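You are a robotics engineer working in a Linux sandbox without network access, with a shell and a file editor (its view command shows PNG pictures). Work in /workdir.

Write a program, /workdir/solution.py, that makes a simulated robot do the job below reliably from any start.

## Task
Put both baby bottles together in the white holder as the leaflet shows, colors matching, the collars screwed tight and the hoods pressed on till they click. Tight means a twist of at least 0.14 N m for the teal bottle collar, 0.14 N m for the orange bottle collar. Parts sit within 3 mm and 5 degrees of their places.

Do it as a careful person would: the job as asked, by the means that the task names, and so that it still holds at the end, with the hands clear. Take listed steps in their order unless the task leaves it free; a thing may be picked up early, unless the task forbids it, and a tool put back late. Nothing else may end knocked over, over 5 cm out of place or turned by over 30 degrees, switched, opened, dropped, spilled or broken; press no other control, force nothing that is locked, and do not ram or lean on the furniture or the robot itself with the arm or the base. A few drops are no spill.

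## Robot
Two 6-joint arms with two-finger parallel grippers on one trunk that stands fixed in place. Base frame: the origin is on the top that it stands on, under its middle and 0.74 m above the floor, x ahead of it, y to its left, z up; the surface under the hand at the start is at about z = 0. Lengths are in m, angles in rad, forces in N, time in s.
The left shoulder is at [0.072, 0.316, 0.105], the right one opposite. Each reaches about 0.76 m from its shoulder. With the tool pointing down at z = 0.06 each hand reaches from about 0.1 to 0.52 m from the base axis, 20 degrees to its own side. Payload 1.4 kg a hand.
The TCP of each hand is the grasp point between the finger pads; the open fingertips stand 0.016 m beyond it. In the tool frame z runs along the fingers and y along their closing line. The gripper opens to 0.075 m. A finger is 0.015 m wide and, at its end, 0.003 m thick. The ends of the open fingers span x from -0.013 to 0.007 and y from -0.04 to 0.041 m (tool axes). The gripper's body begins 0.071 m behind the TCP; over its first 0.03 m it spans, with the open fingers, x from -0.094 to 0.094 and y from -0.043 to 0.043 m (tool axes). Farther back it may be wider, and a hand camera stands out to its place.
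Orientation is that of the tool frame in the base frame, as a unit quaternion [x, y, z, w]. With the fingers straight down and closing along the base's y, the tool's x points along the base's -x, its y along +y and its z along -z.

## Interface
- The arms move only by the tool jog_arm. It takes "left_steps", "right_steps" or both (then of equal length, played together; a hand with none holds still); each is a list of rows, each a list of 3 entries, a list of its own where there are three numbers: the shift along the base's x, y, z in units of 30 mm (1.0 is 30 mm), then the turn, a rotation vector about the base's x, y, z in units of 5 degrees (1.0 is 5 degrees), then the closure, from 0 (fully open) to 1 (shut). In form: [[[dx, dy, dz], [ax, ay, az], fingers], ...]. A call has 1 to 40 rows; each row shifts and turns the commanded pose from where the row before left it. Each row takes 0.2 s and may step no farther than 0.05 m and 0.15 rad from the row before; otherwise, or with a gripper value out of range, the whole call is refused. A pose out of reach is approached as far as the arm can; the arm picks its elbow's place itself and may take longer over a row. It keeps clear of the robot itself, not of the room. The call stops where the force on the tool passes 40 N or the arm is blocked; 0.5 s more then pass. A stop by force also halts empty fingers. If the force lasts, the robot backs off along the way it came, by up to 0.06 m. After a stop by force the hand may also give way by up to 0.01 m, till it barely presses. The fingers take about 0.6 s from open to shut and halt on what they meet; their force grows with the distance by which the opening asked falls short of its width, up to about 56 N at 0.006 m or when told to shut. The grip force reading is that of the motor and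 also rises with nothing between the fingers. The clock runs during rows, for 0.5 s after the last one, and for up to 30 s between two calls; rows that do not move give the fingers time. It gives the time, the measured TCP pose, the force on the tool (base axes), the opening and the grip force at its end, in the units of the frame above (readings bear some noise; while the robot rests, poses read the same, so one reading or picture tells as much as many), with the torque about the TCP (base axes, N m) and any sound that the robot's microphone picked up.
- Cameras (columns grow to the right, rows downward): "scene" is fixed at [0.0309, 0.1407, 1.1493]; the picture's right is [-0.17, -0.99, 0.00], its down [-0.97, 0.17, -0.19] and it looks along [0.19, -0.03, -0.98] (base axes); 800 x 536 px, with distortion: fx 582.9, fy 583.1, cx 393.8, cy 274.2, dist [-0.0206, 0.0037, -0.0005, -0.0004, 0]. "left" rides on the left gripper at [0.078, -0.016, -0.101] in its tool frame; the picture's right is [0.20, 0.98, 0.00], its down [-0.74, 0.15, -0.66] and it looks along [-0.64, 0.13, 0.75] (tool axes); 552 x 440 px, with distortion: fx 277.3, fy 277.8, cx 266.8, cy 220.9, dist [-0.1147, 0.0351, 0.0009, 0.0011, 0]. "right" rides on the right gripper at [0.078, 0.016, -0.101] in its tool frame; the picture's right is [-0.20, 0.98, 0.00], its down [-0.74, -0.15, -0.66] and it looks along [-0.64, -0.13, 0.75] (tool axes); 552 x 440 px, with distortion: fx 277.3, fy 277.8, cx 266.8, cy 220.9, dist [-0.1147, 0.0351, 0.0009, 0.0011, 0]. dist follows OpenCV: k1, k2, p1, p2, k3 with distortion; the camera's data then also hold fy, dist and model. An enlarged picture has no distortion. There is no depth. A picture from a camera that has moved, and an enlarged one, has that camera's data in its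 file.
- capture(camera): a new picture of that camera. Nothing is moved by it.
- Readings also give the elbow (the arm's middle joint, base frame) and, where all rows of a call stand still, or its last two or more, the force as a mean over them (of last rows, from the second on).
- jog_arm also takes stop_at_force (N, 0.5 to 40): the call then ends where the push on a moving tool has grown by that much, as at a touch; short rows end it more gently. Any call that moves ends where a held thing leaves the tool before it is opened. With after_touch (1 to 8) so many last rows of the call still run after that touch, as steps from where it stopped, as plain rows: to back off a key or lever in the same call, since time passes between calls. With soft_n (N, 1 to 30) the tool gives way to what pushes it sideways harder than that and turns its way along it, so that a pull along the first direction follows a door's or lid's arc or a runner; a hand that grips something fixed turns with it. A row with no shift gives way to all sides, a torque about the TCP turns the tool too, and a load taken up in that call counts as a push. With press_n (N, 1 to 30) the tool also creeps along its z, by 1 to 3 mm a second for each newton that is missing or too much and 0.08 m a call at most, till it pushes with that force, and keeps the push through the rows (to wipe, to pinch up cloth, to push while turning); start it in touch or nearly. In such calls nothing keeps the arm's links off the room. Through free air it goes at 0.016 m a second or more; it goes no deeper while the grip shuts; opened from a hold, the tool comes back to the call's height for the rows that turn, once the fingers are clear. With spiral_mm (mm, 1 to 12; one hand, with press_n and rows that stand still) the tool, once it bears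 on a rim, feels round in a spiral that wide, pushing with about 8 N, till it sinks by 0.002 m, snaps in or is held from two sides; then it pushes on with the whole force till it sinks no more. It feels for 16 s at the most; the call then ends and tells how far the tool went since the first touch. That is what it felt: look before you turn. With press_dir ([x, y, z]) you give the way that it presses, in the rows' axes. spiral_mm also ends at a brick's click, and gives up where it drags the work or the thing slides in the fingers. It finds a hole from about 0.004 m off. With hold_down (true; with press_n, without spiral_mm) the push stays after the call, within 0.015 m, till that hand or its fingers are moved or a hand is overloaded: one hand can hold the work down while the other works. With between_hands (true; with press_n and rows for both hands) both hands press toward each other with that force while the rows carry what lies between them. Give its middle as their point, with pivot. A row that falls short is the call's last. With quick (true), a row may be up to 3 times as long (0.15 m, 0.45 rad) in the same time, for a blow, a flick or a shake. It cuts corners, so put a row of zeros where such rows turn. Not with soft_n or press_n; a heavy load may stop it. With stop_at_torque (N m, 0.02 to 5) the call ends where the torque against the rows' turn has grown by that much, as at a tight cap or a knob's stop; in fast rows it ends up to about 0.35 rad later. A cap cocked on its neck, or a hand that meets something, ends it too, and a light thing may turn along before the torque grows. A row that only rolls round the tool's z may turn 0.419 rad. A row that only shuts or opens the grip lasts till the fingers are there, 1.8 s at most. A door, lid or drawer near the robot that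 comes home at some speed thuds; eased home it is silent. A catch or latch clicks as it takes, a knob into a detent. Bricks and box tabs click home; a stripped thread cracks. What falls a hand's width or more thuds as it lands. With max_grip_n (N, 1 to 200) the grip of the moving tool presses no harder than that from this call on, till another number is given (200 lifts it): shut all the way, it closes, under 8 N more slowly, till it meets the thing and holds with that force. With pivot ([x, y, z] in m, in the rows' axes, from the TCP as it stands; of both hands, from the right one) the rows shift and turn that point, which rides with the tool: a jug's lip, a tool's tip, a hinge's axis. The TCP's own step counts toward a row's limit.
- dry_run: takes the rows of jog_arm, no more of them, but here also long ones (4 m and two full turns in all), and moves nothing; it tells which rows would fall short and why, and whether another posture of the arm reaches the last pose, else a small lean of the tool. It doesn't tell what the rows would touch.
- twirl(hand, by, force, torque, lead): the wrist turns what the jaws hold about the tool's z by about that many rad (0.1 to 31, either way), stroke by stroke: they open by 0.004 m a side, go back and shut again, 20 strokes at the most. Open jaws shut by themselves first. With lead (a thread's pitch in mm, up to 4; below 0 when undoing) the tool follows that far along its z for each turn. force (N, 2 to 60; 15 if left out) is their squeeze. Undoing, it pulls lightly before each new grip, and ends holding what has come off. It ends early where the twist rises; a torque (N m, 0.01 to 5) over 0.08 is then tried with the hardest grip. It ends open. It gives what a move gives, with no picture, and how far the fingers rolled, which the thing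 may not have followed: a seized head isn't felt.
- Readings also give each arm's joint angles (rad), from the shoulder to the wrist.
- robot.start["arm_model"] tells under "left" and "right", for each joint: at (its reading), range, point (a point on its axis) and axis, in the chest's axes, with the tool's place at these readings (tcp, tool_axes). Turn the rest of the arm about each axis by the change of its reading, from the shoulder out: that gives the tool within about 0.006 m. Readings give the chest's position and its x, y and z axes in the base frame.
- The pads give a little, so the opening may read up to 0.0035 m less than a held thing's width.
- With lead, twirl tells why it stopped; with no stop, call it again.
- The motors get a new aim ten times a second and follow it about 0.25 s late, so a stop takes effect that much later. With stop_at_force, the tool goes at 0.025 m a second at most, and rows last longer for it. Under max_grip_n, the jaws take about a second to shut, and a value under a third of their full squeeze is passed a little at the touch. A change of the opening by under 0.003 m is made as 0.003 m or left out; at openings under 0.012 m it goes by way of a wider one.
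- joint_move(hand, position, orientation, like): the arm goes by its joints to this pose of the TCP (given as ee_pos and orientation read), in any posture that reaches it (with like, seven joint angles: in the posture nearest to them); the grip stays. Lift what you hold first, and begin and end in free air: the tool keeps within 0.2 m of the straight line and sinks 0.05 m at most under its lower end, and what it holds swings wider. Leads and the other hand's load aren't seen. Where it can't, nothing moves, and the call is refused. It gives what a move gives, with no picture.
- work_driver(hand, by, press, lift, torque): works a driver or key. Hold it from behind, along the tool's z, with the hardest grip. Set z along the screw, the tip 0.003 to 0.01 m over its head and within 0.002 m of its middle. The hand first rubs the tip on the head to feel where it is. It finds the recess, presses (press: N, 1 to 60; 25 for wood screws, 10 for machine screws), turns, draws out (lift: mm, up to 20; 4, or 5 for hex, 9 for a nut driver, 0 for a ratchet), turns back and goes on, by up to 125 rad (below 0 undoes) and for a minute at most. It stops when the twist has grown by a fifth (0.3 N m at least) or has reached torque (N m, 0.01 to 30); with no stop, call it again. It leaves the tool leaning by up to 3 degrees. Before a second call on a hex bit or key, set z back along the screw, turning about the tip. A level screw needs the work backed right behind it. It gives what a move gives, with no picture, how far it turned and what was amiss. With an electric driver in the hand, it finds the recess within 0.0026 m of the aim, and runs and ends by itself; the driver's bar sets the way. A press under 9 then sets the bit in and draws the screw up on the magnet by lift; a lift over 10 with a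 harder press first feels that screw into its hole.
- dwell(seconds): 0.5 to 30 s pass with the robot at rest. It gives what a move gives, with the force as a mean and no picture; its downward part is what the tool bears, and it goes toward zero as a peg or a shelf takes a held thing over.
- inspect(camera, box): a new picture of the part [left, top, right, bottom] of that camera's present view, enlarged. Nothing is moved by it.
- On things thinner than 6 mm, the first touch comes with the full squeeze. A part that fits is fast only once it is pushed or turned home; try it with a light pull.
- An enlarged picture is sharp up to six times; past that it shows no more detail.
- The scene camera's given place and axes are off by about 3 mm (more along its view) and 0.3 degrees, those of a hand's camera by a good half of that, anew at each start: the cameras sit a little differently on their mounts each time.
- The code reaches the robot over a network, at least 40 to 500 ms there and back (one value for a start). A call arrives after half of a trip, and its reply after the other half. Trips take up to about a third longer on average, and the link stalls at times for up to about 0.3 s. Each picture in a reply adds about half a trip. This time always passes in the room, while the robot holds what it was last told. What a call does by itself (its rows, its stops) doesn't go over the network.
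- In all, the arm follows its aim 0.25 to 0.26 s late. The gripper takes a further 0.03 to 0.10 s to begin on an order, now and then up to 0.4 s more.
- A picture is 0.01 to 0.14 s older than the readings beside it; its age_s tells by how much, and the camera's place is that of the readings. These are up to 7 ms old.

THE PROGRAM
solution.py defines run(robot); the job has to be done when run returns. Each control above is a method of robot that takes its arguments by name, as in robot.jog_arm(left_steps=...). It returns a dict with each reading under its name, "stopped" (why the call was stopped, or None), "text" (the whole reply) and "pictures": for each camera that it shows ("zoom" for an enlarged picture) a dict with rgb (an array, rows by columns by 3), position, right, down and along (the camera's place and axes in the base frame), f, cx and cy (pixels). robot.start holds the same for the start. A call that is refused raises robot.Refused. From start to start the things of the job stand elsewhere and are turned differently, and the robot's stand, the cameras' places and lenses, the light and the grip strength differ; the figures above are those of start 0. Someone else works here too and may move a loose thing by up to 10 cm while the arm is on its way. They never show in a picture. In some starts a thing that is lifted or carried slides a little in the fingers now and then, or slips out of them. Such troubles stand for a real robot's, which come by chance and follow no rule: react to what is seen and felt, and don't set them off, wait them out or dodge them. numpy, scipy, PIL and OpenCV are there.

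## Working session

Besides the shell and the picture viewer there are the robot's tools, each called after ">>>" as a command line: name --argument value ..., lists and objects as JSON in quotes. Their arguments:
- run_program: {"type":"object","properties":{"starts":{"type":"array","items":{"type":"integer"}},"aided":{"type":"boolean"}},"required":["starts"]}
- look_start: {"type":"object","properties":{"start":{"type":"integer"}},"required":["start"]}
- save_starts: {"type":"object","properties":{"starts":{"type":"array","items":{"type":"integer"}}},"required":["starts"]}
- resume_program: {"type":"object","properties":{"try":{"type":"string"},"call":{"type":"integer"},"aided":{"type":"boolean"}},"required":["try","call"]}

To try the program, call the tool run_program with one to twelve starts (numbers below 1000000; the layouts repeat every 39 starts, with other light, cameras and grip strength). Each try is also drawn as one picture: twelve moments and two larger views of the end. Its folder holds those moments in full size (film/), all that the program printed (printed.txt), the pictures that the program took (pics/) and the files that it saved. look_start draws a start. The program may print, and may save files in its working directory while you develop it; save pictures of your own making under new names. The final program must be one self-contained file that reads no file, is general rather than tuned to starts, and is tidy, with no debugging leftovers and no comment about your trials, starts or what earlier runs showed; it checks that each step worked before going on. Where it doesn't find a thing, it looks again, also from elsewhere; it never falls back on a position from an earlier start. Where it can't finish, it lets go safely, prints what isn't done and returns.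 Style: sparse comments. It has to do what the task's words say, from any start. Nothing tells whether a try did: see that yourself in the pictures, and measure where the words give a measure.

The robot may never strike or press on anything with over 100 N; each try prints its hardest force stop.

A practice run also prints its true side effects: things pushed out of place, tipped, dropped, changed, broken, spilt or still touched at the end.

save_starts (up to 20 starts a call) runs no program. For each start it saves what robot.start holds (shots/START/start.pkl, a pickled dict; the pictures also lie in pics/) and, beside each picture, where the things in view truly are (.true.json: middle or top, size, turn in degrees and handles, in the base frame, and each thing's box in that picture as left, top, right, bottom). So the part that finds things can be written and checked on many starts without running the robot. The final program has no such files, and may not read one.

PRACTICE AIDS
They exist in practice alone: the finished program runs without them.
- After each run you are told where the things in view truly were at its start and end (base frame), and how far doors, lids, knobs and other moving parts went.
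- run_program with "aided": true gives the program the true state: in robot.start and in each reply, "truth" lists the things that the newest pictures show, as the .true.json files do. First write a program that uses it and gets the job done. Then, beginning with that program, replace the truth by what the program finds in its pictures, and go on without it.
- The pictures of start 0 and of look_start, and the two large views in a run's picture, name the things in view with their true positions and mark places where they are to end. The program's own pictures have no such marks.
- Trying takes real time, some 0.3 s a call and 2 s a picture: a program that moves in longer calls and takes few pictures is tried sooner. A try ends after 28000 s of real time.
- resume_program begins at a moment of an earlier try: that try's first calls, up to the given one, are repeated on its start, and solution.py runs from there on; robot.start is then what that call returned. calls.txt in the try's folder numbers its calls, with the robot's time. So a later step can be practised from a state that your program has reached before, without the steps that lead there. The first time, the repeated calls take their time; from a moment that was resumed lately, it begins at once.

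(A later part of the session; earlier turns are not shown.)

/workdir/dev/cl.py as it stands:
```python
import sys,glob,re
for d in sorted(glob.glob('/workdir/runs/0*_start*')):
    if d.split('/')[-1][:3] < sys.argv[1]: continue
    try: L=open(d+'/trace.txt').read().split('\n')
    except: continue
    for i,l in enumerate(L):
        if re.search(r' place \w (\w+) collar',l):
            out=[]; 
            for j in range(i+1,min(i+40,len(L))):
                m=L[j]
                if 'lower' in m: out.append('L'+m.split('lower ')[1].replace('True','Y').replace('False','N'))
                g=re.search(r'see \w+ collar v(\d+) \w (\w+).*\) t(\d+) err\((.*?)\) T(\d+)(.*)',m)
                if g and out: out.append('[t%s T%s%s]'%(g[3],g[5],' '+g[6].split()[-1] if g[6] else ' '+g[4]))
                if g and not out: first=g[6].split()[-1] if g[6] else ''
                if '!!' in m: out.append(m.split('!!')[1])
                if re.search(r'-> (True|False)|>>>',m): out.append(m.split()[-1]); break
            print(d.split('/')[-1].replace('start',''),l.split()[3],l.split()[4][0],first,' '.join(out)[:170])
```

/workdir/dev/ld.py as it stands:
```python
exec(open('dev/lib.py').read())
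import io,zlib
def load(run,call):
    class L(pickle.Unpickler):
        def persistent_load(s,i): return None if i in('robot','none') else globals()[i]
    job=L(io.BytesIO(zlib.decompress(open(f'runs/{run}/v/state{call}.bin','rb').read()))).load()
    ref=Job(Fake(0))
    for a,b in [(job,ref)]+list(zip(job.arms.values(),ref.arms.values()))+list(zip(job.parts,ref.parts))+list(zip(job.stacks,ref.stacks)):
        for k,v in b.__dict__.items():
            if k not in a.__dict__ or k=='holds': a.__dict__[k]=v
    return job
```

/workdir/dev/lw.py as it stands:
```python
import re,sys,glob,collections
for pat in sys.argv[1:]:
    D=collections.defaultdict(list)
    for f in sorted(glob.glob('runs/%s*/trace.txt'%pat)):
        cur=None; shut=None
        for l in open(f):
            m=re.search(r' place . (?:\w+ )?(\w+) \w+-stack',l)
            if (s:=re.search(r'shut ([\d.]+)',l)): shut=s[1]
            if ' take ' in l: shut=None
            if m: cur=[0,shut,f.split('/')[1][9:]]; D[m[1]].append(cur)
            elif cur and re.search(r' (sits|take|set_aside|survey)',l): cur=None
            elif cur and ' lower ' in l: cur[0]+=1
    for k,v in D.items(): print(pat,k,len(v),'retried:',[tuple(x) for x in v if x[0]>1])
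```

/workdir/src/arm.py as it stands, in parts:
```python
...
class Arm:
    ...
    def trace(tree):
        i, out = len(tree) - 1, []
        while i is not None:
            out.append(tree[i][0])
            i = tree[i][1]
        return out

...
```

```bash
cd /workdir && ./sm 038 400; python dev/lw.py 038; python dev/cl.py 038; python dev/ca.py collar | head -1; grep -h "see teat" runs/038*/trace.txt | wc -l; for r in runs/038*; do grep -E "stroke|sunk" $r/trace.txt | awk '{printf "%s ", $3=="sunk" ? "S"$4"|" : $5} END {print ""}'; done
```

```text
== 122:  297 526 the teat is not where it was; 625 1124 Both bottles are together.; 625 1124 end 317 MB;
== 123:  272 445 the teat does not show in the fingers; 617 991 Both bottles are together.; 617 991 end 308 MB;
== 124:  652 1113 Both bottles are together.; 652 1113 end 315 MB;
== 125:  65 165 the arm does not get there; 100 240 the short bottle slipped out; 634 1180 Both bottles are together.; 634 1180 end 317 MB;
== 126:  416 746 the teal collar is not where it was; 626 1123 Both bottles are together.; 626 1123 end 317 MB;
== 127:  395 771 the teat does not sit right; 730 1378 Both bottles are together.; 730 1378 end 315 MB;
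== 128:  114 240 the tall bottle is not where it was; 667 1169 Both bottles are together.; 667 1169 end 324 MB;
== 129:  190 458 the short bottle is not where it was; 324 743 the short bottle is not where it was; 407 878 the tall bottle slipped out; 445 938 the tall bottle does not show in the fingers; 581 1117 the teat is not where it was; 947 1692 Both bottles are together.; 947 1692 end 316 MB;
== 130:  156 337 the place of the short bottle is not where it was; 321 561 the teat is not where it was; 721 1261 Both bottles are together.; 721 1261 end 323 MB;
038 bottle 20 retried: []
038 vent 18 retried: []
038 teat 19 retried: [(4, '25.9', '130')]
038 collar 18 retried: []
038 hood 18 retried: []
038_122 R o -40 LY (0.5,0.1,0.5) [-1. -1.  2.] [t0 T0 -40] [t0 T0 -2,-1,-2] True
038_122 L t -40 LY (1.5,-3.3,4.3) [-2.  2.  2.] [t1 T1 -40] [t0 T0 -4,-0,0] True
038_123 R o -30 LY (-0.2,0.0,0.1) [1. 1. 2.] [t0 T1 -30] [t0 T0 4,-0,-0] True
038_123 R t -41 LY (-0.7,-0.1,-0.6) [ 1. -0.  3.] [t0 T0 -41] [t0 T0 3,-1,-1] True
038_124 L t -40 LY (-0.7,0.5,-0.0) [ 1. -1.  2.] [t0 T0 -40] [t0 T0 -1,-1,0] True
038_124 L o -20 LY (-0.3,-0.2,-0.1) [1. 1. 2.] [t0 T0 -20] [t0 T0 -1,-0,0] True
038_125 R t -42 LY (0.2,-0.2,-0.0) [2. 2. 1.] [t0 T0 -42] [t0 T0 5,2,-1] True
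038_125 R o -10 LY (-0.1,0.4,-0.2) [-3. -1. -1.] [t0 T1 -10] [t0 T0 6,4,-1] True
038_126 R o -40 LY (0.5,-0.4,1.5) [1. 1. 1.] [t0 T0 -40] [t0 T0 0,1,-0] True
038_126 L t -40 LY (0.2,-0.3,0.3) [ 1. -0.  5.] [t0 T0 -40] [t0 T0 -2,4,-0] True
038_127 L o -30 LY (-0.3,0.7,-0.4) [ 1. -2.  1.] [t0 T1 -30] [t0 T0 -8,-1,-0] True
038_127 R t -40 LY (-0.2,-0.1,1.4) [-1. -6. -4.] [t0 T1 -40] [t0 T0 -7,-0,-1] True
038_128 L o -40 LY (-0.1,1.2,1.9) [-1.  1.  2.] [t1 T4 -39] [t0 T0 -6,-2,-1] True
038_128 R t -40 LY (0.2,0.1,0.9) [-1. -4. -2.] [t0 T0 -40] [t0 T0 -5,-2,-0] True
038_129 L o -40 LY (0.0,0.2,0.1) [0. 0. 1.] [t0 T0 -39] [t0 T0 8,-3,0] True
038_129 L t -40 LY (-0.8,0.0,0.2) [ 4. -1.  2.] [t0 T0 -40] [t0 T0 7,-3,1] True
038_130 R o -30 LY (0.1,0.9,1.1) [ 1. -0.  1.] [t0 T0 -30] [t0 T0 -4,-1,0] True
038_130 R t -30 LY (0.3,0.8,0.0) [1. 1. 1.] [t0 T0 -30] [t0 T0 -5,-1,-0] True
collar 83 true offset of the part from the stack along the ray: mean -1.12 sd 0.85; across 0.04 0.81
164
0.06 0.12 0.05 0.03 0.10 0.07 0.04 0.29 S6.2| 0.06 0.06 0.08 0.08 0.24 0.33 S6.1| 
0.03 0.11 0.08 0.06 0.03 -0.06 0.04 0.02 0.20 0.19 0.39 S6.2| 0.04 -0.01 0.03 0.03 0.08 0.17 0.21 0.37 S6.3| 
-0.01 0.05 0.03 0.04 0.20 0.29 S6.0| 0.03 0.00 0.04 0.06 0.02 0.09 0.07 0.00 0.09 0.05 0.12 0.23 0.32 S5.7| 
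0.02 0.01 0.08 0.03 0.06 0.15 0.26 S6.7| -0.01 0.01 -0.05 -0.01 0.07 0.11 0.14 0.19 0.36 S6.0| 
0.07 0.05 0.06 0.08 0.17 0.25 0.25 0.33 S6.1| 0.05 0.07 0.05 0.03 0.23 0.12 0.47 S6.0| 
0.07 0.01 0.01 0.05 0.07 0.02 0.08 0.14 0.21 0.23 0.42 S6.4| 0.02 -0.01 0.09 0.03 0.18 0.24 S5.8| 
0.03 0.09 0.07 0.06 0.02 0.02 0.03 0.02 0.13 0.21 0.25 S6.2| 0.07 0.01 0.10 0.12 0.28 S6.9| 
0.02 0.02 0.02 0.05 0.02 0.06 0.00 0.12 0.31 S6.3| 0.03 0.00 0.02 0.04 0.14 0.19 0.23 S5.9| 
0.04 0.03 0.04 -0.05 0.13 0.17 0.22 0.23 0.27 S5.6| 0.02 0.07 0.10 0.04 0.21 0.34 S6.0| 
```

```bash
cd /workdir && cat > pp <<'E'
#!/bin/sh
awk -v a=$2 -v b=$3 '$1>=a && $1<=b' runs/$1/trace.txt | sed 's/True/Y/; s/False/N/' | grep -v -E "^ *[0-9]+ +[0-9]+ +(stroke|plan|survey)" | cut -c1-${4:-140}; echo
E
chmod +x pp; ./pp 038_start122 290 330; ./pp 038_start123 255 300; ./pp 038_start127 365 440; ./pp 038_start125 85 135
```

```text
 290  510 sits R teat orange-stack
 292  512  see orange-stack v73 r Y  q0.55/0.24 q0.62/0.22 (133,30,51) t0 err(-3,-2,-0) T0
 292  512  see teat v73 r Y  q0.65/1.00 q0.65/1.00 (133,30,117) t0 err(-3,-2,-1) T0
 292  512  -> Y
 292  512  -> 1.33 L 0.70 None w0.033
 292  512 take L teat 0.70
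 297  526  see teat v74 l N  q0.07/1.00 q0.17/1.00 (345,74,19) t0 err(-98,20,-0) T0
 297  526 >>> Trouble: the teat is not where it was
 303  537  holder v75 s Y  q1.00/0.74 s0 (177,56) err(-3,-0)
 304  537  overview
 318  558   read chart3 1s h1.00 l0.88 s0.89 others 9 missing: [] guess: ['teat(537,-599)']
 318  558    + teat (438,54,19) t0 err(-5,0,-0) T0
 320  568  -> 1.33 R 0.70 None w0.033
 320  568 take R teat 0.70
 324  576  see teat v85 r Y  q0.85/1.00 q0.83/1.00 (439,52,14) t1 err(-4,-2,-5) T0
 330  582  lower Y (0.3,0.3,-0.6) [3. 2. 1.]

 255  421  see orange-stack v67 r Y  q0.65/0.53 q0.65/0.54 (238,-274,51) t0 err(3,-0,0) T0
 255  421  see teat v67 r Y  q0.79/1.00 q0.79/1.00 (236,-274,118) t0 err(2,-0,-0) T0
 255  421  -> Y
 255  421  -> 1.31 L 0.70 None w0.033
 255  421 take L teat 0.70
 260  431  see teat v68 l Y  q0.75/1.00 q0.74/1.00 (531,169,20) t0 err(5,-3,1) T0
 266  437  lower Y (0.1,-0.7,-0.3) [ 0. -0.  0.]
 269  442  shut 21.9
 272  445  see teat v70 l N  q0.25/0.92 q0.33/1.00 (531,169,72) t0 err(11,-17,1) T0 in(0.4,0.0,6.2) -40
 272  445  see teat v70 l N  q0.24/0.91 q0.35/1.00 (531,169,72) t0 err(11,-17,1) T0 in(0.4,0.0,6.2) -40
 272  445 >>> Trouble: the teat does not show in the fingers
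 272  445 set_aside L teat
 277  452  lower Y (0.2,0.5,0.6) [-0. -0.  2.]
 285  463  holder v71 s Y  q0.99/0.78 s0 (216,-228) err(3,-1)
 286  463  -> 1.31 L 0.70 None w0.033
 286  463 take L teat 0.70
 290  470  see teat v73 l Y  q0.75/1.00 q0.74/1.00 (367,315,20) t0 err(6,-3,1) T0
 296  476  lower Y (-0.1,-0.3,-0.2) [1. 0. 1.]
 299  481  shut 28.0

 370  736  lower Y (-0.2,-0.4,-0.8) [-0.  1.  2.]
 373  741  shut 25.4
 376  744  see teat v105 l Y  q0.69/0.83 q0.70/0.83 (418,245,68) t0 err(-7,3,-2) T0 in(0.4,0.3,6.7) -30
 376  744 place L teat teal-stack
 379  750  see teat v106 l Y  q0.66/0.83 q0.73/0.83 (169,206,193) t0 err(-7,1,-1) T0 in(0.4,0.4,7.0) -30
 379  750  see teal-stack v106 l Y  q0.75/0.71 q0.77/0.71 (169,207,76) t0 err(-7,1,0) T0
 383  754  see teat v107 l Y  q0.74/0.84 q0.75/0.83 (169,207,182) t0 err(-7,0,-0) T0 in(0.2,0.4,7.1) -30
 383  754  see teal-stack v107 l Y  q0.71/0.70 q0.72/0.70 (168,206,76) t0 err(-8,0,0) T0
 386  757  lower Y (2.3,-2.4,2.5) [1. 1. 6.]
 388  758  see teat v108 l Y  q0.70/0.81 q0.72/0.81 (171,204,172) t1 err(-7,-0,-3) T1 in(-0.1,0.3,7.1) -30
 390  762 sits L teat teal-stack
 392  764  see teal-stack v109 l Y  q0.81/0.45 q0.84/0.45 (169,206,76) t0 err(-8,0,0) T0
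 392  764  see teat v109 l Y  q0.38/0.97 q0.71/1.00 (177,204,172) t16 err(-8,0,-0) T15
 395  771  see teal-stack v110 l Y  q0.50/0.70 q0.31/0.64 (170,206,76) t0 err(-7,-0,0) T0
 395  771  see teat v110 l Y  q0.49/0.97 q0.67/0.92 (177,205,175) t9 err(-8,1,3) T15
 395  771  -> N
 395  771 >>> Trouble: the teat does not sit right
 401  783  holder v111 s Y  q1.00/0.78 s0 (222,210) err(-8,-0)
 402  783  -> 0.60 R 1.57 None w0.033
 402  783 take R teat 1.57
 407  796  see teat v113 r Y  q0.40/0.88 q0.64/0.91 (176,205,171) t16 err(-9,1,-1) T15
 413  803  lower Y (0.9,0.3,-1.3) [1. 1. 1.]
 419  811  shut 26.5
 422  814  see teat v115 r Y  q0.90/0.94 q0.89/0.94 (177,205,223) t16 err(-8,0,-1) T17 in(0.1,0.0,7.5) -89
 422  814 place R teat teal-stack
 425  819  see teat v116 r Y  q0.85/0.94 q0.84/0.94 (168,205,194) t0 err(-9,0,-2) T1 in(0.2,0.1,7.3) -89
 425  819  see teal-stack v116 r Y  q0.62/0.46 q0.69/0.46 (169,207,76) t0 err(-8,1,-0) T0
 429  822  see teat v117 r Y  q0.87/0.76 q0.87/0.77 (170,207,182) t0 err(-7,-0,-2) T1 in(0.4,0.2,7.1) -89
 429  822  see teal-stack v117 r Y  q0.66/0.58 q0.70/0.58 (169,206,75) t0 err(-8,0,-1) T0
 432  826  lower Y (-0.2,0.5,1.2) [ 0. -2.  1.]
 434  827  see teat v118 r Y  q0.88/0.62 q0.91/0.62 (169,206,168) t0 err(-8,-0,-2) T1 in(0.8,0.2,6.6) -89
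 436  830 sits R teat teal-stack
 438  832  see teal-stack v119 r None  q0.38/0.19 q0.35/0.18 (169,206,76) t0 err(-8,0,0) T0
 438  832  see teat v119 r Y  q0.77/0.71 q0.59/0.67 (169,206,167) t0 err(-8,0,-1) T0
 438  832  -> Y
 438  832  -> 1.29 L 0.52 None w0.056
 438  832 take L orange collar 0.52

  86  202   read chart2 13s h1.00 l0.98 s0.94 others 5 missing: [] guess: []
  86  202    + short bottle (325,88,45) t0 err(4,3,-0) T0
  86  202    + short vent (181,129,13) t78 err(4,2,0) T79
  86  202    + teat (409,-64,19) t0 err(4,3,-0) T0
  86  202    + orange collar (174,-278,10) t0 err(5,5,-0) T0
  86  202    + orange hood (161,-169,24) t0 err(2,4,-0) T0
  86  202    + tall bottle (199,-36,70) t0 err(5,3,-0) T0
  86  202    + tall vent (419,298,13) t83 err(4,4,-3) T85
  86  202    + teat (568,176,19) t0 err(4,3,-0) T0
  86  202    + teal collar (435,-342,10) t0 err(4,4,-0) T0
  86  202    + teal hood (441,-248,24) t0 err(3,4,-0) T0
  88  221  -> 1.28 R 0.52 None w0.056
  88  221 take R short bottle 0.52
  92  228  see short bottle v29 r Y  q0.73/0.91 q0.74/0.92 (325,87,41) t0 err(4,2,-4) T0
  98  235  lower Y (0.0,0.5,-0.6) [-0.  1.  1.]
  99  238  shut 54.0
 100  240  !! stopped in row 6 (right hand): the held thing left the tool; the commanded pose is now the measured one None
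 100  240 >>> Trouble: the short bottle slipped out
 105  249  holder v31 s Y  q0.99/1.00 s0 (305,-97) err(4,4)
 106  249  overview
 120  274   read chart3 1s h1.00 l0.98 s0.94 others 5 missing: [] guess: []
 120  274    + short bottle (325,87,45) t0 err(4,3,-0) T0
 122  281  -> 1.28 R 0.52 None w0.056
 122  281 take R short bottle 0.52
 127  289  see short bottle v41 r Y  q0.83/0.93 q0.82/0.95 (325,87,40) t0 err(4,3,-5) T0
 133  296  lower Y (-0.5,-0.2,-2.0) [-4. -6. -2.]
 135  300  shut 54.3
```

```bash
cd /workdir && ./pp 038_start129 85 200 130 | grep -v " N  q0.[0-3]"; ./pp 038_start129 315 470 130
```

```text
  85  209   read chart4 2s h1.00 l0.99 s0.94 others 12 missing: ['short bottle'] guess: ['short bottle(540,-637)', 'short bottle(5
  87  209  peer (538,-418,0)
  90  215   read chart5 2s h1.00 l0.99 s0.94 others 12 missing: ['short bottle'] guess: ['short bottle(540,-629)', 'short bottle(6
  92  215  peer (267,-499,0)
  95  226   read chart6 3s h1.00 l0.99 s0.94 others 12 missing: ['short bottle'] guess: ['short bottle(435,-722)', 'short bottle(2
  97  226  peer (588,-409,0)
 100  238   read chart7 1s h1.00 l0.99 s0.94 others 12 missing: ['short bottle'] guess: ['short bottle(534,-490)', 'short bottle(6
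 102  238  peer (435,-722,0)
 105  249   read chart8 0s h1.00 l0.99 s0.94 others 12 missing: ['short bottle'] guess: []
 105  249  peer (245,-661,0)
 108  260   read chart9 3s h1.00 l0.99 s0.94 others 12 missing: ['short bottle'] guess: ['short bottle(280,-718)', 'short bottle(2
 110  260  peer (80,-110,0)
 113  273   read chart10 3s h1.00 l0.99 s0.94 others 12 missing: ['short bottle'] guess: []
 113  273  peer (80,110,0)
 117  286   read chart11 3s h1.00 l0.99 s0.94 others 12 missing: ['short bottle'] guess: []
 117  286  peer (80,-330,0)
 117  286  peer (300,110,0)
 120  295   read chart12 2s h1.00 l0.99 s0.94 others 12 missing: ['short bottle'] guess: ['short bottle(240,-235)']
 121  295  peer (300,-110,0)
 125  308   read chart13 2s h1.00 l0.99 s0.94 others 12 missing: ['short bottle'] guess: ['short bottle(349,-320)']
 126  308  peer (520,-110,0)
 129  314   read chart14 1s h1.00 l0.99 s0.94 others 12 missing: ['short bottle'] guess: ['short bottle(787,-157)']
 130  314  peer (520,110,0)
 135  327   read chart15 1s h1.00 l0.99 s0.94 others 12 missing: ['short bottle'] guess: []
 135  327  peer (80,330,0)
 135  327  peer (300,-330,0)
 139  339   read chart16 1s h1.00 l0.99 s0.94 others 12 missing: ['short bottle'] guess: []
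 139  339  peer (520,-330,0)
 142  344   read chart17 2s h1.00 l0.99 s0.94 others 12 missing: ['short bottle'] guess: ['short bottle(640,-392)', 'short bottle(
 144  344  peer (300,330,0)
 148  357   read chart18 1s h1.00 l0.99 s0.94 others 12 missing: ['short bottle'] guess: []
 148  357  peer (520,330,0)
 152  368   read chart19 1s h1.00 l0.99 s0.94 others 12 missing: ['short bottle'] guess: []
 152  368  peer (80,-550,0)
 156  378   read chart20 3s h1.00 l0.99 s0.94 others 12 missing: ['short bottle'] guess: ['short bottle(367,-657)', 'short bottle(
 158  378  peer (80,550,0)
 162  391   read chart21 1s h1.00 l0.99 s0.94 others 12 missing: ['short bottle'] guess: []
 162  391  peer (300,-550,0)
 166  402   read chart22 3s h1.00 l0.99 s0.94 others 12 missing: ['short bottle'] guess: ['short bottle(372,-819)', 'short bottle(
 168  402  peer (300,550,0)
 172  416   read chart23 1s h1.00 l0.99 s0.94 others 12 missing: ['short bottle'] guess: []
 172  416  peer (520,550,0)
 175  427   read chart24 0s h1.00 l0.99 s0.94 others 12 missing: ['short bottle'] guess: []
 175  427  peer (80,770,0)
 179  440   read chart25 0s h1.00 l0.99 s0.94 others 12 missing: ['short bottle'] guess: []
 179  440  peer (300,770,0)
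 182  444   read chart26 0s h1.00 l0.99 s0.94 others 12 missing: ['short bottle'] guess: []
 182  444  peer (520,770,0)
 185  448   read chart27 0s h1.00 l0.99 s0.94 others 12 missing: ['short bottle'] guess: []
 185  448  -> 0.94 R 0.87 None w0.056
 185  448 take R short bottle 0.87
 190  458 >>> Trouble: the short bottle is not where it was
 196  466  holder v75 s Y  q0.99/1.00 s0 (317,231) err(8,-1)
 197  466  overview

 316  728   read chart51 0s h1.00 l0.99 s0.94 others 13 missing: ['short bottle'] guess: []
 316  728  peer (520,770,0)
 319  732   read chart52 0s h1.00 l0.99 s0.94 others 13 missing: ['short bottle'] guess: []
 319  732  -> 0.95 R 0.87 None w0.056
 319  732 take R short bottle 0.87
 324  743  see short bottle v131 r N  q0.10/0.78 q0.11/0.78 (556,-418,45) t0 err(396,-604,0) T0
 324  743 >>> Trouble: the short bottle is not where it was
 330  751  holder v132 s Y  q0.96/1.00 s0 (317,231) err(8,-1)
 331  751  overview
 345  776   read chart53 16s h1.00 l0.99 s0.94 others 11 missing: ['short bottle'] guess: ['short bottle(589,-615)', 'short bottle
 345  776    + short vent (178,666,13) t78 err(9,-2,0) T79
 345  776    + teat (455,365,19) t0 err(8,-1,-0) T0
 345  776    + orange collar (388,-60,10) t0 err(7,1,-0) T0
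 345  776    + orange hood (443,188,24) t0 err(6,1,-0) T0
 345  776    + tall bottle (284,525,70) t0 err(8,-2,-0) T0
 345  776    + tall vent (132,560,13) t83 err(9,-3,0) T83
 345  776    + teat (126,435,19) t0 err(8,-2,-0) T0
 345  776    + teal collar (246,6,10) t0 err(7,-0,-0) T0
 345  776    + teal hood (173,97,24) t0 err(7,-1,-0) T0
 352  805   read chart54 3s h1.00 l0.99 s0.94 others 11 missing: ['short bottle'] guess: ['short bottle(267,-586)', 'short bottle(
 354  816  peer (180,184,0)
 358  822   read chart55 3s h1.00 l0.99 s0.94 others 11 missing: [] guess: ['short bottle(555,-404)', 'short bottle(259,-280)', 's
 358  822    + short bottle (169,187,44) t0 err(9,1,-1) T0
 358  822  -> 1.29 L 0.35 None w0.056
 358  822 take L short bottle 0.35
 362  830  see short bottle v147 l Y  q0.68/1.00 q0.68/1.00 (169,184,45) t1 err(9,-2,-0) T0
 368  836  lower Y (-0.8,1.2,-0.2) [ 0. -2.  2.]
 370  839  shut 54.6
 373  842  see short bottle v149 l Y  q0.82/0.92 q0.82/0.92 (170,184,107) t1 err(9,-1,-1) T0 in(0.5,0.2,1.9) -20
 373  842 place L short bottle orange-stack
 376  846  see short bottle v150 l Y  q0.75/0.92 q0.75/0.92 (317,283,97) t0 err(9,-2,-2) T1 in(0.6,0.3,1.9) -19
 377  846  holder v151 l Y  q1.00/0.76 s7 (318,230) err(9,-2)
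 381  849  see short bottle v152 l Y  q0.77/0.92 q0.76/0.92 (318,283,86) t0 err(9,-3,-0) T1 in(0.5,0.5,2.1) -19
 382  849  holder v153 l Y  q1.00/0.75 s2 (318,230) err(9,-2)
 388  854  lower Y (0.1,1.0,0.6) [-0. -1.  0.]
 390  857 sits L short bottle orange-stack
 392  858  see short bottle v154 l Y  q0.80/0.75 q0.81/0.75 (317,282,51) t0 err(9,-3,-0) T0
 392  858  -> Y
 392  858  -> 1.31 L 0.35 None w0.056
 392  858 take L tall bottle 0.35
 396  864  see tall bottle v155 l Y  q0.72/0.93 q0.71/0.96 (285,526,68) t0 err(9,-1,-2) T0
 402  869  lower Y (-0.6,-0.1,-0.3) [3. 2. 1.]
 403  871  shut 54.1
 406  874  see tall bottle v157 l Y  q0.73/0.92 q0.72/0.91 (285,527,130) t0 err(9,-2,-3) T0 in(-0.1,0.5,2.4) -20
 406  874 place L tall bottle teal-stack
 407  878  !! stopped in row 9 (left hand): the held thing left the tool; the commanded pose is now the measured one None
 407  878 >>> Trouble: the tall bottle slipped out
 412  883  holder v158 s Y  q0.99/0.90 s0 (318,230) err(9,-2)
 413  883  overview
 427  908   read chart56 3s h1.00 l0.99 s0.94 others 12 missing: [] guess: ['tall bottle(555,-579)', 'tall bottle(312,-499)', 'tal
 427  908    + tall bottle (285,377,27) t90 err(8,-3,-0) T90
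 429  918  -> 0.43 L -0.70 (157,-168,0) w0.056
 429  918 take L tall bottle -0.70
 434  926  see tall bottle v168 l Y  q0.78/0.62 q0.77/0.62 (286,377,27) t90 err(9,-3,0) T90
 440  932  lower Y (0.1,1.1,-0.3) [-0. -2.  2.]
 442  935  shut 53.7
 445  938  see tall bottle v170 l None  q0.00/0.00 q0.00/0.00 (285,377,84) t90 err(9,-2,-0) T90 in(-0.6,0.0,1.2) 40
 445  938  see tall bottle v170 l None  q0.00/0.00 q0.00/0.00 (285,377,84) t90 err(9,-2,-0) T90 in(-0.6,0.0,1.2) 40
 445  938 >>> Trouble: the tall bottle does not show in the fingers
 445  938 set_aside L tall bottle
 450  950  lower Y (-0.1,-0.3,1.0) [-1. -0.  2.]
 457  962  holder v171 s Y  q1.00/0.90 s0 (317,230) err(8,-2)
 458  962  -> 1.30 L 0.35 None w0.056
 458  962 take L tall bottle 0.35
 462  968  see tall bottle v173 l Y  q0.76/0.92 q0.76/0.93 (318,426,69) t0 err(8,-3,-1) T0
 467  972  lower Y (0.4,-0.3,0.1) [ 1. -0.  2.]
 468  975  shut 53.7
```

```bash
cd /workdir && ./vw 038_start123 4 300 68 70 && cp /tmp/m.png /tmp/m1.png && ./vw 038_start127 4 300 107 108 109 110 && python -c "
import cv2,numpy as np
a,b=cv2.imread('/tmp/m1.png'),cv2.imread('/tmp/m.png'); w=max(a.shape[1],b.shape[1]); f=lambda i:cv2.copyMakeBorder(i,0,0,0,w-i.shape[1],0); cv2.imwrite('/tmp/m.png',np.vstack([f(a),f(b)]))"
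```

```text
(no output)
```

View /tmp/m.png

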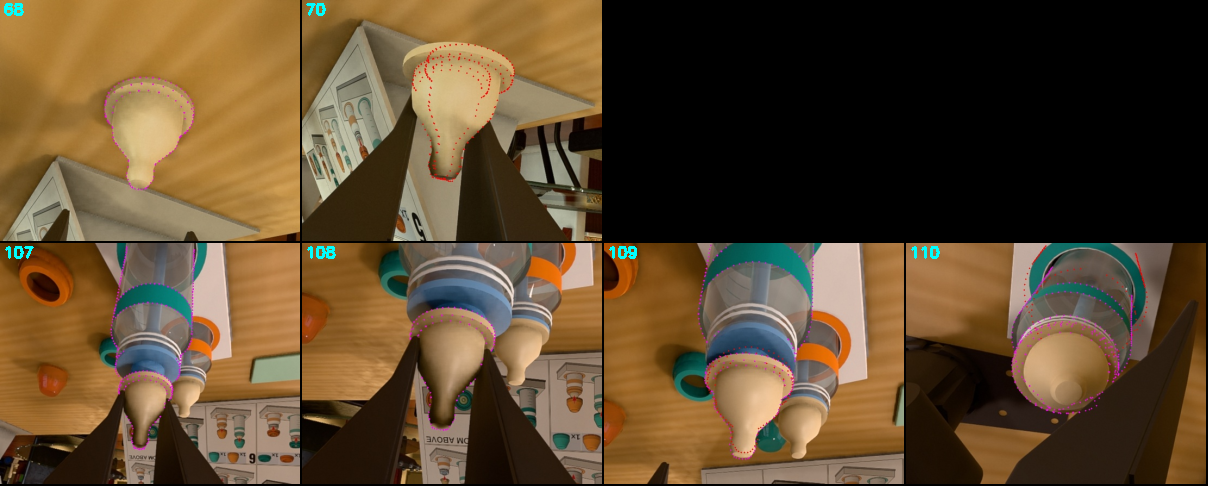

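```bash
cd /workdir && ./pp 038_start129 40 86 330; ./pp 038_start129 345 356 400; cat src/find.py
```

```text
  40   95   holder v12 r Y  q1.00/1.00 s1 (318,231) err(9,-1)
  44  102   holder v13 r Y  q1.00/1.00 s2 (318,231) err(9,-1)
  47  111   holder v14 r Y  q1.00/0.99 s3 (318,231) err(9,-1)
  50  120   holder v15 r Y  q0.97/0.99 s2 (317,231) err(8,-1)
  53  127   holder v16 r Y  q1.00/1.00 s2 (317,231) err(8,-1)
  56  131   holder v17 r Y  q1.00/1.00 s2 (317,231) err(8,-1)
  56  131   -> Y
  59  137  holder v18 s Y  q1.00/1.00 s0 (317,231) err(8,-1)
  59  137  overview
  73  161   read chart2 19s h1.00 l0.99 s0.94 others 12 missing: ['short bottle'] guess: ['short vent(318,-648)', 'short vent(411,-571)', 'teat(126,435)', 'teat(119,432)', 'teat(673,-403)', 'orange collar(279,-653)', 'orange collar(285,-673)', 'orange collar(382,-293)', 'orange hood(277,-634)', 'tall vent(411,-620)', 'tall vent(
  73  161    + short vent (178,666,13) t78 err(9,-2,0) T79
  73  161    + teat (179,177,19) t0 err(61,-260,0) T0
  73  161    + orange collar (389,-59,10) t0 err(8,2,-0) T0
  73  161    + orange hood (443,188,24) t0 err(6,1,-0) T0
  73  161    + tall bottle (284,525,70) t0 err(8,-2,-0) T0
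  73  161    + tall vent (132,560,13) t83 err(9,-3,0) T83
  73  161    + teat (455,365,19) t0 err(8,-1,-0) T0
  73  161    + teal collar (247,6,10) t0 err(8,-0,-0) T0
  73  161    + teal hood (173,98,24) t0 err(7,-0,-0) T0
  80  193   read chart3 3s h1.00 l0.99 s0.94 others 12 missing: ['short bottle'] guess: ['short bottle(314,-532)', 'short bottle(307,-626)', 'short bottle(538,-567)']
  82  204  peer (538,-567,0)
  85  209   read chart4 2s h1.00 l0.99 s0.94 others 12 missing: ['short bottle'] guess: ['short bottle(540,-637)', 'short bottle(534,-631)', 'short bottle(534,-556)', 'short bottle(538,-418)']
  86  209   see short bottle v32 r N  q0.18/1.00 q0.20/1.00 (538,-418,45) t0 err(378,-604,-0) T0

 345  776   read chart53 16s h1.00 l0.99 s0.94 others 11 missing: ['short bottle'] guess: ['short bottle(589,-615)', 'short bottle(548,-603)', 'short bottle(548,-582)', 'short vent(319,-648)', 'short vent(411,-571)', 'teat(694,-405)', 'teat(539,-664)', 'orange collar(279,-655)', 'orange collar(285,-673)', 'orange collar(382,-293)', 'orange hood(277,-634)', 'tall bottle(556,-579)', 'tall bottle(545
 345  776    + short vent (178,666,13) t78 err(9,-2,0) T79
 345  776    + teat (455,365,19) t0 err(8,-1,-0) T0
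 345  776    + orange collar (388,-60,10) t0 err(7,1,-0) T0
 345  776    + orange hood (443,188,24) t0 err(6,1,-0) T0
 345  776    + tall bottle (284,525,70) t0 err(8,-2,-0) T0
 345  776    + tall vent (132,560,13) t83 err(9,-3,0) T83
 345  776    + teat (126,435,19) t0 err(8,-2,-0) T0
 345  776    + teal collar (246,6,10) t0 err(7,-0,-0) T0
 345  776    + teal hood (173,97,24) t0 err(7,-1,-0) T0
 352  805   read chart54 3s h1.00 l0.99 s0.94 others 11 missing: ['short bottle'] guess: ['short bottle(267,-586)', 'short bottle(589,-615)', 'short bottle(548,-603)', 'short bottle(318,-528)', 'short bottle(312,-626)', 'short bottle(180,184)']
 354  816  peer (180,184,0)



def ramp(x, lo, hi):
    return np.clip((x - lo) / (hi - lo), 0, 1)


def placed(x, y, heading):
    return pose(rot(np.multiply.outer(heading, UP)), np.stack(np.broadcast_arrays(x, y, 0.0), -1))


class Sheet:
    """A flat shape given by its corners."""

    def __init__(self, corners, tint):
        self.corners = C = np.array(corners, float)
        sides = zip(C, np.roll(C, -1, 0))
        self.E = np.vstack([line_edge(a, b, unit((a + b) / 2 - C.mean(0)), tint, int(np.linalg.norm(b - a) / 0.006)) for a, b in sides])

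    def edges(self, eye):
        return self.E


LEAFLET = Sheet([[0, -0.21, 0.002], [0, 0.21, 0.002], [0.141, 0.21, 0.265], [0.141, -0.21, 0.265]], WHITE)
STAND = Sheet([[-0.135, -0.034, 0.006], [0.135, -0.034, 0.006], [0.135, 0.034, 0.006], [-0.135, 0.034, 0.006]], GREEN)


class Chart(View):
    """Pictures from one place, joined as if taken straight down, a pixel to a millimetre of the table."""
    FAR, LEFT, SIZE = 0.95, 0.95, (1900, 1000)
    EITHER, HUE = np.float32([0, 0, 0.1, 0, 0, 0.3, 1]), 0.0

    def __init__(self, camera, eye):
        super().__init__(dict(rgb=np.zeros((*self.SIZE[::-1], 3), np.uint8), f=eye[2] * 1000, position=eye,
                              cx=(self.LEFT - eye[1]) * 1000, cy=(self.FAR - eye[0]) * 1000,
                              right=[0, -1, 0], down=[-1, 0, 0], along=[0, 0, -1]))
        self.camera, self.known = camera, np.zeros((self.h, self.w), bool)

    def shown(self, view, balls):
        """The homography from the view, and which pixels of the chart it shows past the balls."""
        mask = np.zeros((view.h, view.w), np.uint8)
        mask[4:-4, 4:-4] = 1
        C = carry(inv(view.T), balls[:, :3])
        for centre, radius in zip(C, balls[:, 3]):
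            if centre[2] > radius:
                cv2.circle(mask, np.round(view.pixel(centre)).astype(int).tolist(), int(view.f * radius / centre[2] * 1.05), 0, -1)
        K = lambda v: np.array([[v.f, 0, v.c[0]], [0, v.f, v.c[1]], [0, 0, 1]])
        H = K(self) @ self.T[:3, :3].T @ view.T[:3, :3] @ np.linalg.inv(K(view))
        ahead = np.add.outer(*(np.arange(n) * g for n, g in zip(self.SIZE[::-1], np.linalg.inv(H)[2, 1::-1]))) > -np.linalg.inv(H)[2, 2]
        return H, (cv2.warpPerspective(mask, H, self.SIZE, flags=cv2.INTER_NEAREST) > 0) & ahead

    def add(self, view, balls):
        H, shown = self.shown(view, balls)
        new = shown & ~self.known
        self.rgb[new] = cv2.warpPerspective(view.rgb, H, self.SIZE, flags=cv2.INTER_CUBIC)[new]
        self.known |= shown

    def colour(self):
        """Maps of how much each pixel looks like each tint, judged against the table around it."""
        self.sure = cv2.erode(self.known.astype(np.uint8), np.ones((7, 7), np.uint8)).astype(np.float32)
        C = cv2.transform(self.logs(1), np.array([[1, -1, 0], [0, -1, 1], [0, 1, 0]]))
        grain = cv2.GaussianBlur(np.abs(C[..., 2] - cv2.GaussianBlur(C[..., 2], (0, 0), 4)), (0, 0), 3)
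        small, sure, middle = C[::4, ::4], self.sure[::4, ::4] > 0, np.s_[108:212, 112:362]
        table = wood = np.median(small[middle][sure[middle]], 0)
        vivid = float(np.clip(-wood[1] / 0.58, 0.85, 2.5))
        for sigma, within in ((15, [0.1, 0.25, 0.6]), (12, [0.05, 0.1, 0.5])):
            bare = (sure & (np.abs(small - table) < np.multiply(within, vivid)).all(2)).astype(np.float32)
            blur = lambda image: cv2.GaussianBlur(image, (0, 0), sigma)
            table = (blur(small * bare[..., None]) + 1e-3 * wood) / (blur(bare) + 1e-3)[..., None]
        C -= cv2.resize(table.astype(np.float32), self.SIZE)
        C /= np.float32([vivid ** 0.5, vivid, 1])
        red, blue, light = np.moveaxis(C, 2, 0)
        pale, cold, lit = blue - 2 * red - 0.2 * light, ramp(-red, 0.27, 0.37), ramp(light, -1.0, -0.7)
        mild = (1 - cold) * ramp(-red, -0.3, -0.15) * lit
        self.maps = {TEAL: ramp(-red - blue, -0.05, 0.2) * ramp(-red, 0.3, 0.5),
                     ORANGE: ramp(red, 0.06, 0.18) * ramp(1.5 * np.minimum(red, 0.3) - blue, 0.35, 0.5),
                     BLUE: ramp(blue + red, 0.0, 0.12) * ramp(blue, 0.3, 0.5) * ramp(-red, 0.22, 0.34),
                     GREEN: cold * ramp(red, -0.8, -0.6) * ramp(-blue, -0.62, -0.5) * ramp(blue, 0.08, 0.25) * lit,
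                     WHITE: ramp(pale, 0.2, 0.45) * mild, CREAM: ramp(pale, 0.08, 0.22) * mild}
        for image in self.maps.values():
            image *= self.sure
        self.odd = (np.hypot(red, blue) > 0.4).astype(np.float32) * lit * self.sure
        self.busy = ramp(grain, 0.025, 0.05) * ramp(-np.hypot(red, blue), -0.5, -0.35) * self.sure
        top = np.argwhere(cv2.morphologyEx(bare, cv2.MORPH_OPEN, np.ones((9, 9))))
        self.table = np.zeros_like(self.sure, np.uint8)
        if len(top):
            cv2.fillPoly(self.table, [cv2.convexHull(4 * top[:, ::-1].astype(np.int32))], 1)
        for image in (self.odd, self.busy, self.maps[ORANGE]):
            image *= self.table
        self.near = cv2.dilate(self.table, np.ones((121, 121)))

    def shed(self):
        """Free the colour maps."""
        self.blurs, self.maps, self.odd, self.busy = {}, {}, None, None

    def on_table(self, p):
        return -0.1 < p[0] < 0.8 and sample(self.near, self.project([[[*p[:2], 0]]]))[0, 0] > 0.5

    def bare(self, P):
        """Whether the points (m, n, 3) lie over the table, 0.05 m or more from its edge."""
        return sample(cv2.erode(self.table, np.ones((101, 101))), self.project(P * [1, 1, 0])) > 0.5

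    def clutter(self, width):
        """Outlines of the patches that are not table and are that many mm wide at least."""
        odd = cv2.morphologyEx(self.odd, cv2.MORPH_CLOSE, np.ones((width // 6, width // 6))) > 0.5
        odd = cv2.morphologyEx(odd.astype(np.uint8), cv2.MORPH_OPEN, np.ones((width, width)))
        return cv2.findContours(odd, cv2.RETR_EXTERNAL, cv2.CHAIN_APPROX_SIMPLE)[0]

    def plain(self, points):
        """Whether the chart shows an even ground at all the points."""
        uv = self.project(points)[None]
        return sample(self.sure, uv).min() > 0.5 and np.ptp(sample(self.logs(1), uv)[..., 1]) < 0.2

    def tube_ends(self, T):
        """Whether a blue tube along the z of T ends at its origin; None if that is hidden."""
        uv = self.project(carry(T, np.outer([0.04, 0.012, -0.014, -0.028], UP)))[None]
        stem, tip, *beyond = sample(cv2.dilate(self.maps[BLUE], np.ones((5, 5))), uv)[0]
        if sample(self.sure, uv)[0, 1:3].min() > 0.5:
            return bool(tip >= 0.4 * stem and min(beyond) < 0.3)

    def hidden(self, P):
        return sample(self.sure, self.project(P)[None])[0] < 0.5

    def outline(self, shape, T):
        T = inv(self.T) @ T
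        E = shape.edges(inv(T)[:3, 3])
        E = E[E[:, 9] != SHADE]
        uv, n, C = image_edges(self, E, T)
        weight = np.linalg.norm(self.pixel(C + 0.001 * E[:, 3:6] @ T[:3, :3].T) - uv, axis=1)
        return uv, n, E[:, 9].astype(int), weight, self.T[2, 3] - C[:, 2].mean()

    def hull(self, points):
        return cv2.convexHull(np.clip(self.project(points), -5000, 5000).astype(np.int32))

    def cover(self, hull, grow):
        for image in (self.sure, self.odd, self.busy, *self.maps.values()):
            cv2.fillPoly(image, [hull], 0)
            cv2.polylines(image, [hull], True, 0, 2 * grow)

    def seeds(self, tint, size):
        """Pixels amid patches of the tint that are about that many mm wide."""
        image = np.maximum(self.maps[tint], 0.6 * self.busy) if tint == CREAM else self.maps[tint]
        small = cv2.resize(image, None, fx=0.25, fy=0.25, interpolation=cv2.INTER_AREA)
        small = cv2.GaussianBlur(small, (0, 0), size / 12) - cv2.GaussianBlur(small, (0, 0), size / 5)
        peaks = (small == cv2.dilate(small, np.ones((int(size / 8) * 2 + 1,) * 2))) & (small > 0.05)
        uv = np.argwhere(peaks)[:, ::-1] * 4 + 1.5
        return uv[np.argsort(-small[peaks])]

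    def slide(self, shape, T, reach, step):
        """How well its tints fill the shape's outline at best, and where, when it is slid over the table from T."""
        uv, n, tints, weight, height = self.outline(shape, T)
        shifts = np.stack(np.meshgrid(*[np.arange(-reach, reach + 1, step)] * 2), -1).reshape(-1, 1, 2)
        score = np.zeros(len(shifts))
        for tint in np.unique(tints):
            pick = np.flatnonzero(tints == tint)[::2]
            inner, outer = (sample(self.maps[tint], uv[pick] + shifts + n[pick] * d * step) for d in (-1.0, 0.8))
            edge = self.edginess(uv[pick] + shifts, n[pick], tint, 2.0) * sample(self.sure, uv[pick] + shifts)
            score += (inner * (1 - outer) + edge) @ weight[pick] / weight.sum()
        best = np.argmax(score)
        return score[best], shifted(T, np.r_[-shifts[best, 0, ::-1], 0] * (self.T[2, 3] - height) / self.f)

    def support(self, shape, T):
        """Share of the visible outline that the picture bears out, that outline's length and its share of the whole."""
        uv, n, tints, weight, _ = self.outline(shape, T)
        seen = weight * sample(self.sure, uv[None])[0]
        edge = np.clip(responses(self, uv, n, tints, 1.3, 2).max(1), 0, None) ** 2
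        inner = uv - np.multiply.outer([3, 6], n)
        fill = np.choose(tints, [sample(self.maps[tint], inner).max(0) for tint in range(SHADE)])
        return seen @ ((0.5 + 0.5 * fill) * edge / (edge + 0.07 ** 2)) / (seen.sum() + 1e-9), seen.sum(), seen.sum() / weight.sum()

    def match(self, shape, tint, rest, size, reach, step, turns, rng, most=8):
        """Sightings (share borne out, length and share of the outline seen, pose) of a shape that rests on the table in the given way."""
        round = isinstance(shape, Lathe)
        middle = carry(rest, shape.edges(9 * UP)[:, :3]).mean(0)
        spots = [p for p in self.at_height(self.seeds(tint, size), middle[2]) if self.on_table(p)]
        found, out = [], []
        for spot in spots[:most]:
            starts = placed(*spot[:2], turns[:1] if round and abs(rest[2, 2]) > 0.99 else turns) @ shifted(rest, -middle * [1, 1, 0])
            found.append(max((self.slide(shape, T, reach, step) for T in starts), key=lambda s: s[0]))
        for score, T in sorted(found, key=lambda s: -s[0])[:4]:
            if score > 0.15:
                T = self.slide(shape, T, reach // 2, step)[1]
                cov = loose(T, step, 1.0, np.degrees(turns[1] - turns[0]) / 2, 0.3, round)
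                T = self.T @ Fit(self, shape, inv(self.T) @ T, cov, self.hidden, rng).T
                share, length, seen = self.support(shape, T)
                if seen > 0.4:
                    out.append((share, length, seen, T))
        return sorted(out, key=lambda s: -s[1] * (s[0] - 0.3))
```

```bash
cd /workdir && cat tcall dev/tc2.py dev/lc.py; python - <<'E'
import cv2,numpy as np
ims=[]
for n in (2,3,53,54):
    im=cv2.imread(f'runs/038_start129/v/chart{n}.jpg'); x,y=950-186,950-160
    a=im[y-130:y+130,x-340:x+100]; ims.append(cv2.resize(a,None,fx=1.6,fy=1.6))
cv2.imwrite('/tmp/m.png',np.vstack([np.hstack(ims[:2]),np.hstack(ims[2:])]))
E
```

```text
#!/bin/sh
cd /workdir; export OMP_NUM_THREADS=1
python dev/tc.py 0 2 "$@" > /tmp/c0 2>&1 & python dev/tc.py 1 2 "$@" > /tmp/c1 2>&1; wait; cat /tmp/c0 /tmp/c1 | sort -n | sed 's/ pegs. cl[0-9]*//' | cut -c1-170
exec(open('dev/tc.py').read())
# all sightings of each case, saved for tuning
out={}
for n,(run,k) in cases()[int(sys.argv[1])::2]:
    job,c,th=prepared(n,run,k); rec=[]
    old=Sighting.__init__
    def init(s,chart,holder,part,share,length,seen,T,usual,old=old):
        old(s,chart,holder,part,share,length,seen,T,usual)
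        mid=carry(T,[0,0,part.shape.height/2]); o=min([o for o in th if any(o['name']==tname(p) for p in job.parts)],key=lambda o:np.linalg.norm(o['centre']-mid))
        tilt=np.degrees(np.arccos(T[2,2].clip(-1,1)))
        rec.append(dict(name=part.name,kind=part.kind,share=share,length=length,seen=seen,T=T,usual=usual,hull=s.hull,vacant=job.vacant(part,T),far=np.linalg.norm(s.middle-holder[:3,3]),at=o['name'] if np.linalg.norm(o['centre']-mid)<.045 else None,
            right=o['name']==tname(part) and np.linalg.norm(o['centre']-mid)<.018 and abs(tilt-o['tilt'])<15))
    Sighting.__init__=init; job.read(c,True); Sighting.__init__=old; out[n]=rec
pickle.dump(out,open('/tmp/sg%s.pkl'%sys.argv[1],'wb'))
exec(open('dev/ld.py').read())
def lchart(run,k):
    z=np.load(f'runs/{run}/v/chart{k}.npz'); c=Chart('scene',z['eye']); c.rgb=cv2.imread(f'runs/{run}/v/chart{k}.jpg')[...,::-1].copy()
    c.known=np.unpackbits(z['known'])[:1900*1000].reshape(1000,1900).astype(bool); c.colour(); return c
```

View /tmp/m.png

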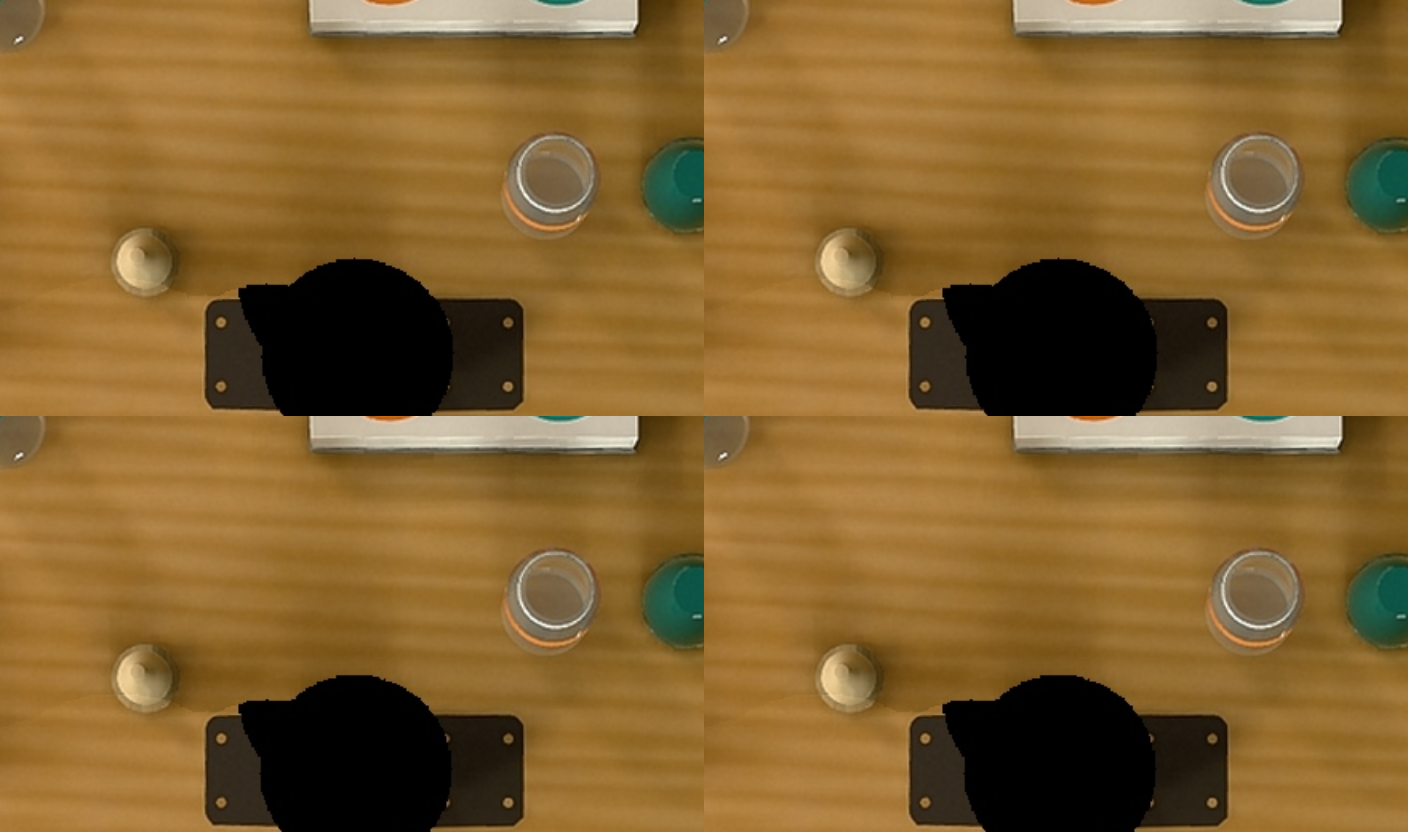

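```bash
cd /workdir && cat dev/tc.py
```

```text
# first overviews of past runs: python dev/tc.py PART OF  (prints what is wrong)
exec(open('dev/td8.py').read().split('\nif __name__')[0]); exec(open('dev/lc.py').read().split('\n',1)[1])
import glob,re
def cases():
    out={}
    for run in sorted(glob.glob('runs/0*_start*')):
        if not os.path.exists(run+'/v/chart2.npz') or 'STATE = ' in open(run+'/solution.py').read(): continue
        T=open(run+'/trace.txt').read(); T=T[T.find('calibrate R'):]; T=re.split('peer|plan ',T)[0]
        ks=re.findall(r'read chart(\d+)',T)
        if ks: out[int(run.split('start')[1])]=(run[5:],int(ks[-1]))
    return sorted(out.items())
def prepared(n,run,k):
    job=Job(Fake(n%39)); c=lchart(run,k); th=truth_of(n); job.calibrated=True
    h=next(o for o in th if o['name']=='bottle holder'); job.try_holder=lambda cam,T,plain:(job.cal.loosen(1,T),setattr(job,'holder_found',True),True)[-1]
    job.tool=lambda arm:np.eye(4)
    return job,c,th
if 'tc.py' in sys.argv[0]:
    only=[int(a) for a in sys.argv[3:]]
    for n,(run,k) in cases()[int(sys.argv[1])::int(sys.argv[2])]:
        if only and n not in only: continue
        job,c,th=prepared(n,run,k); job.read(c,True); print(n,report(job,c,th),flush=True)
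```

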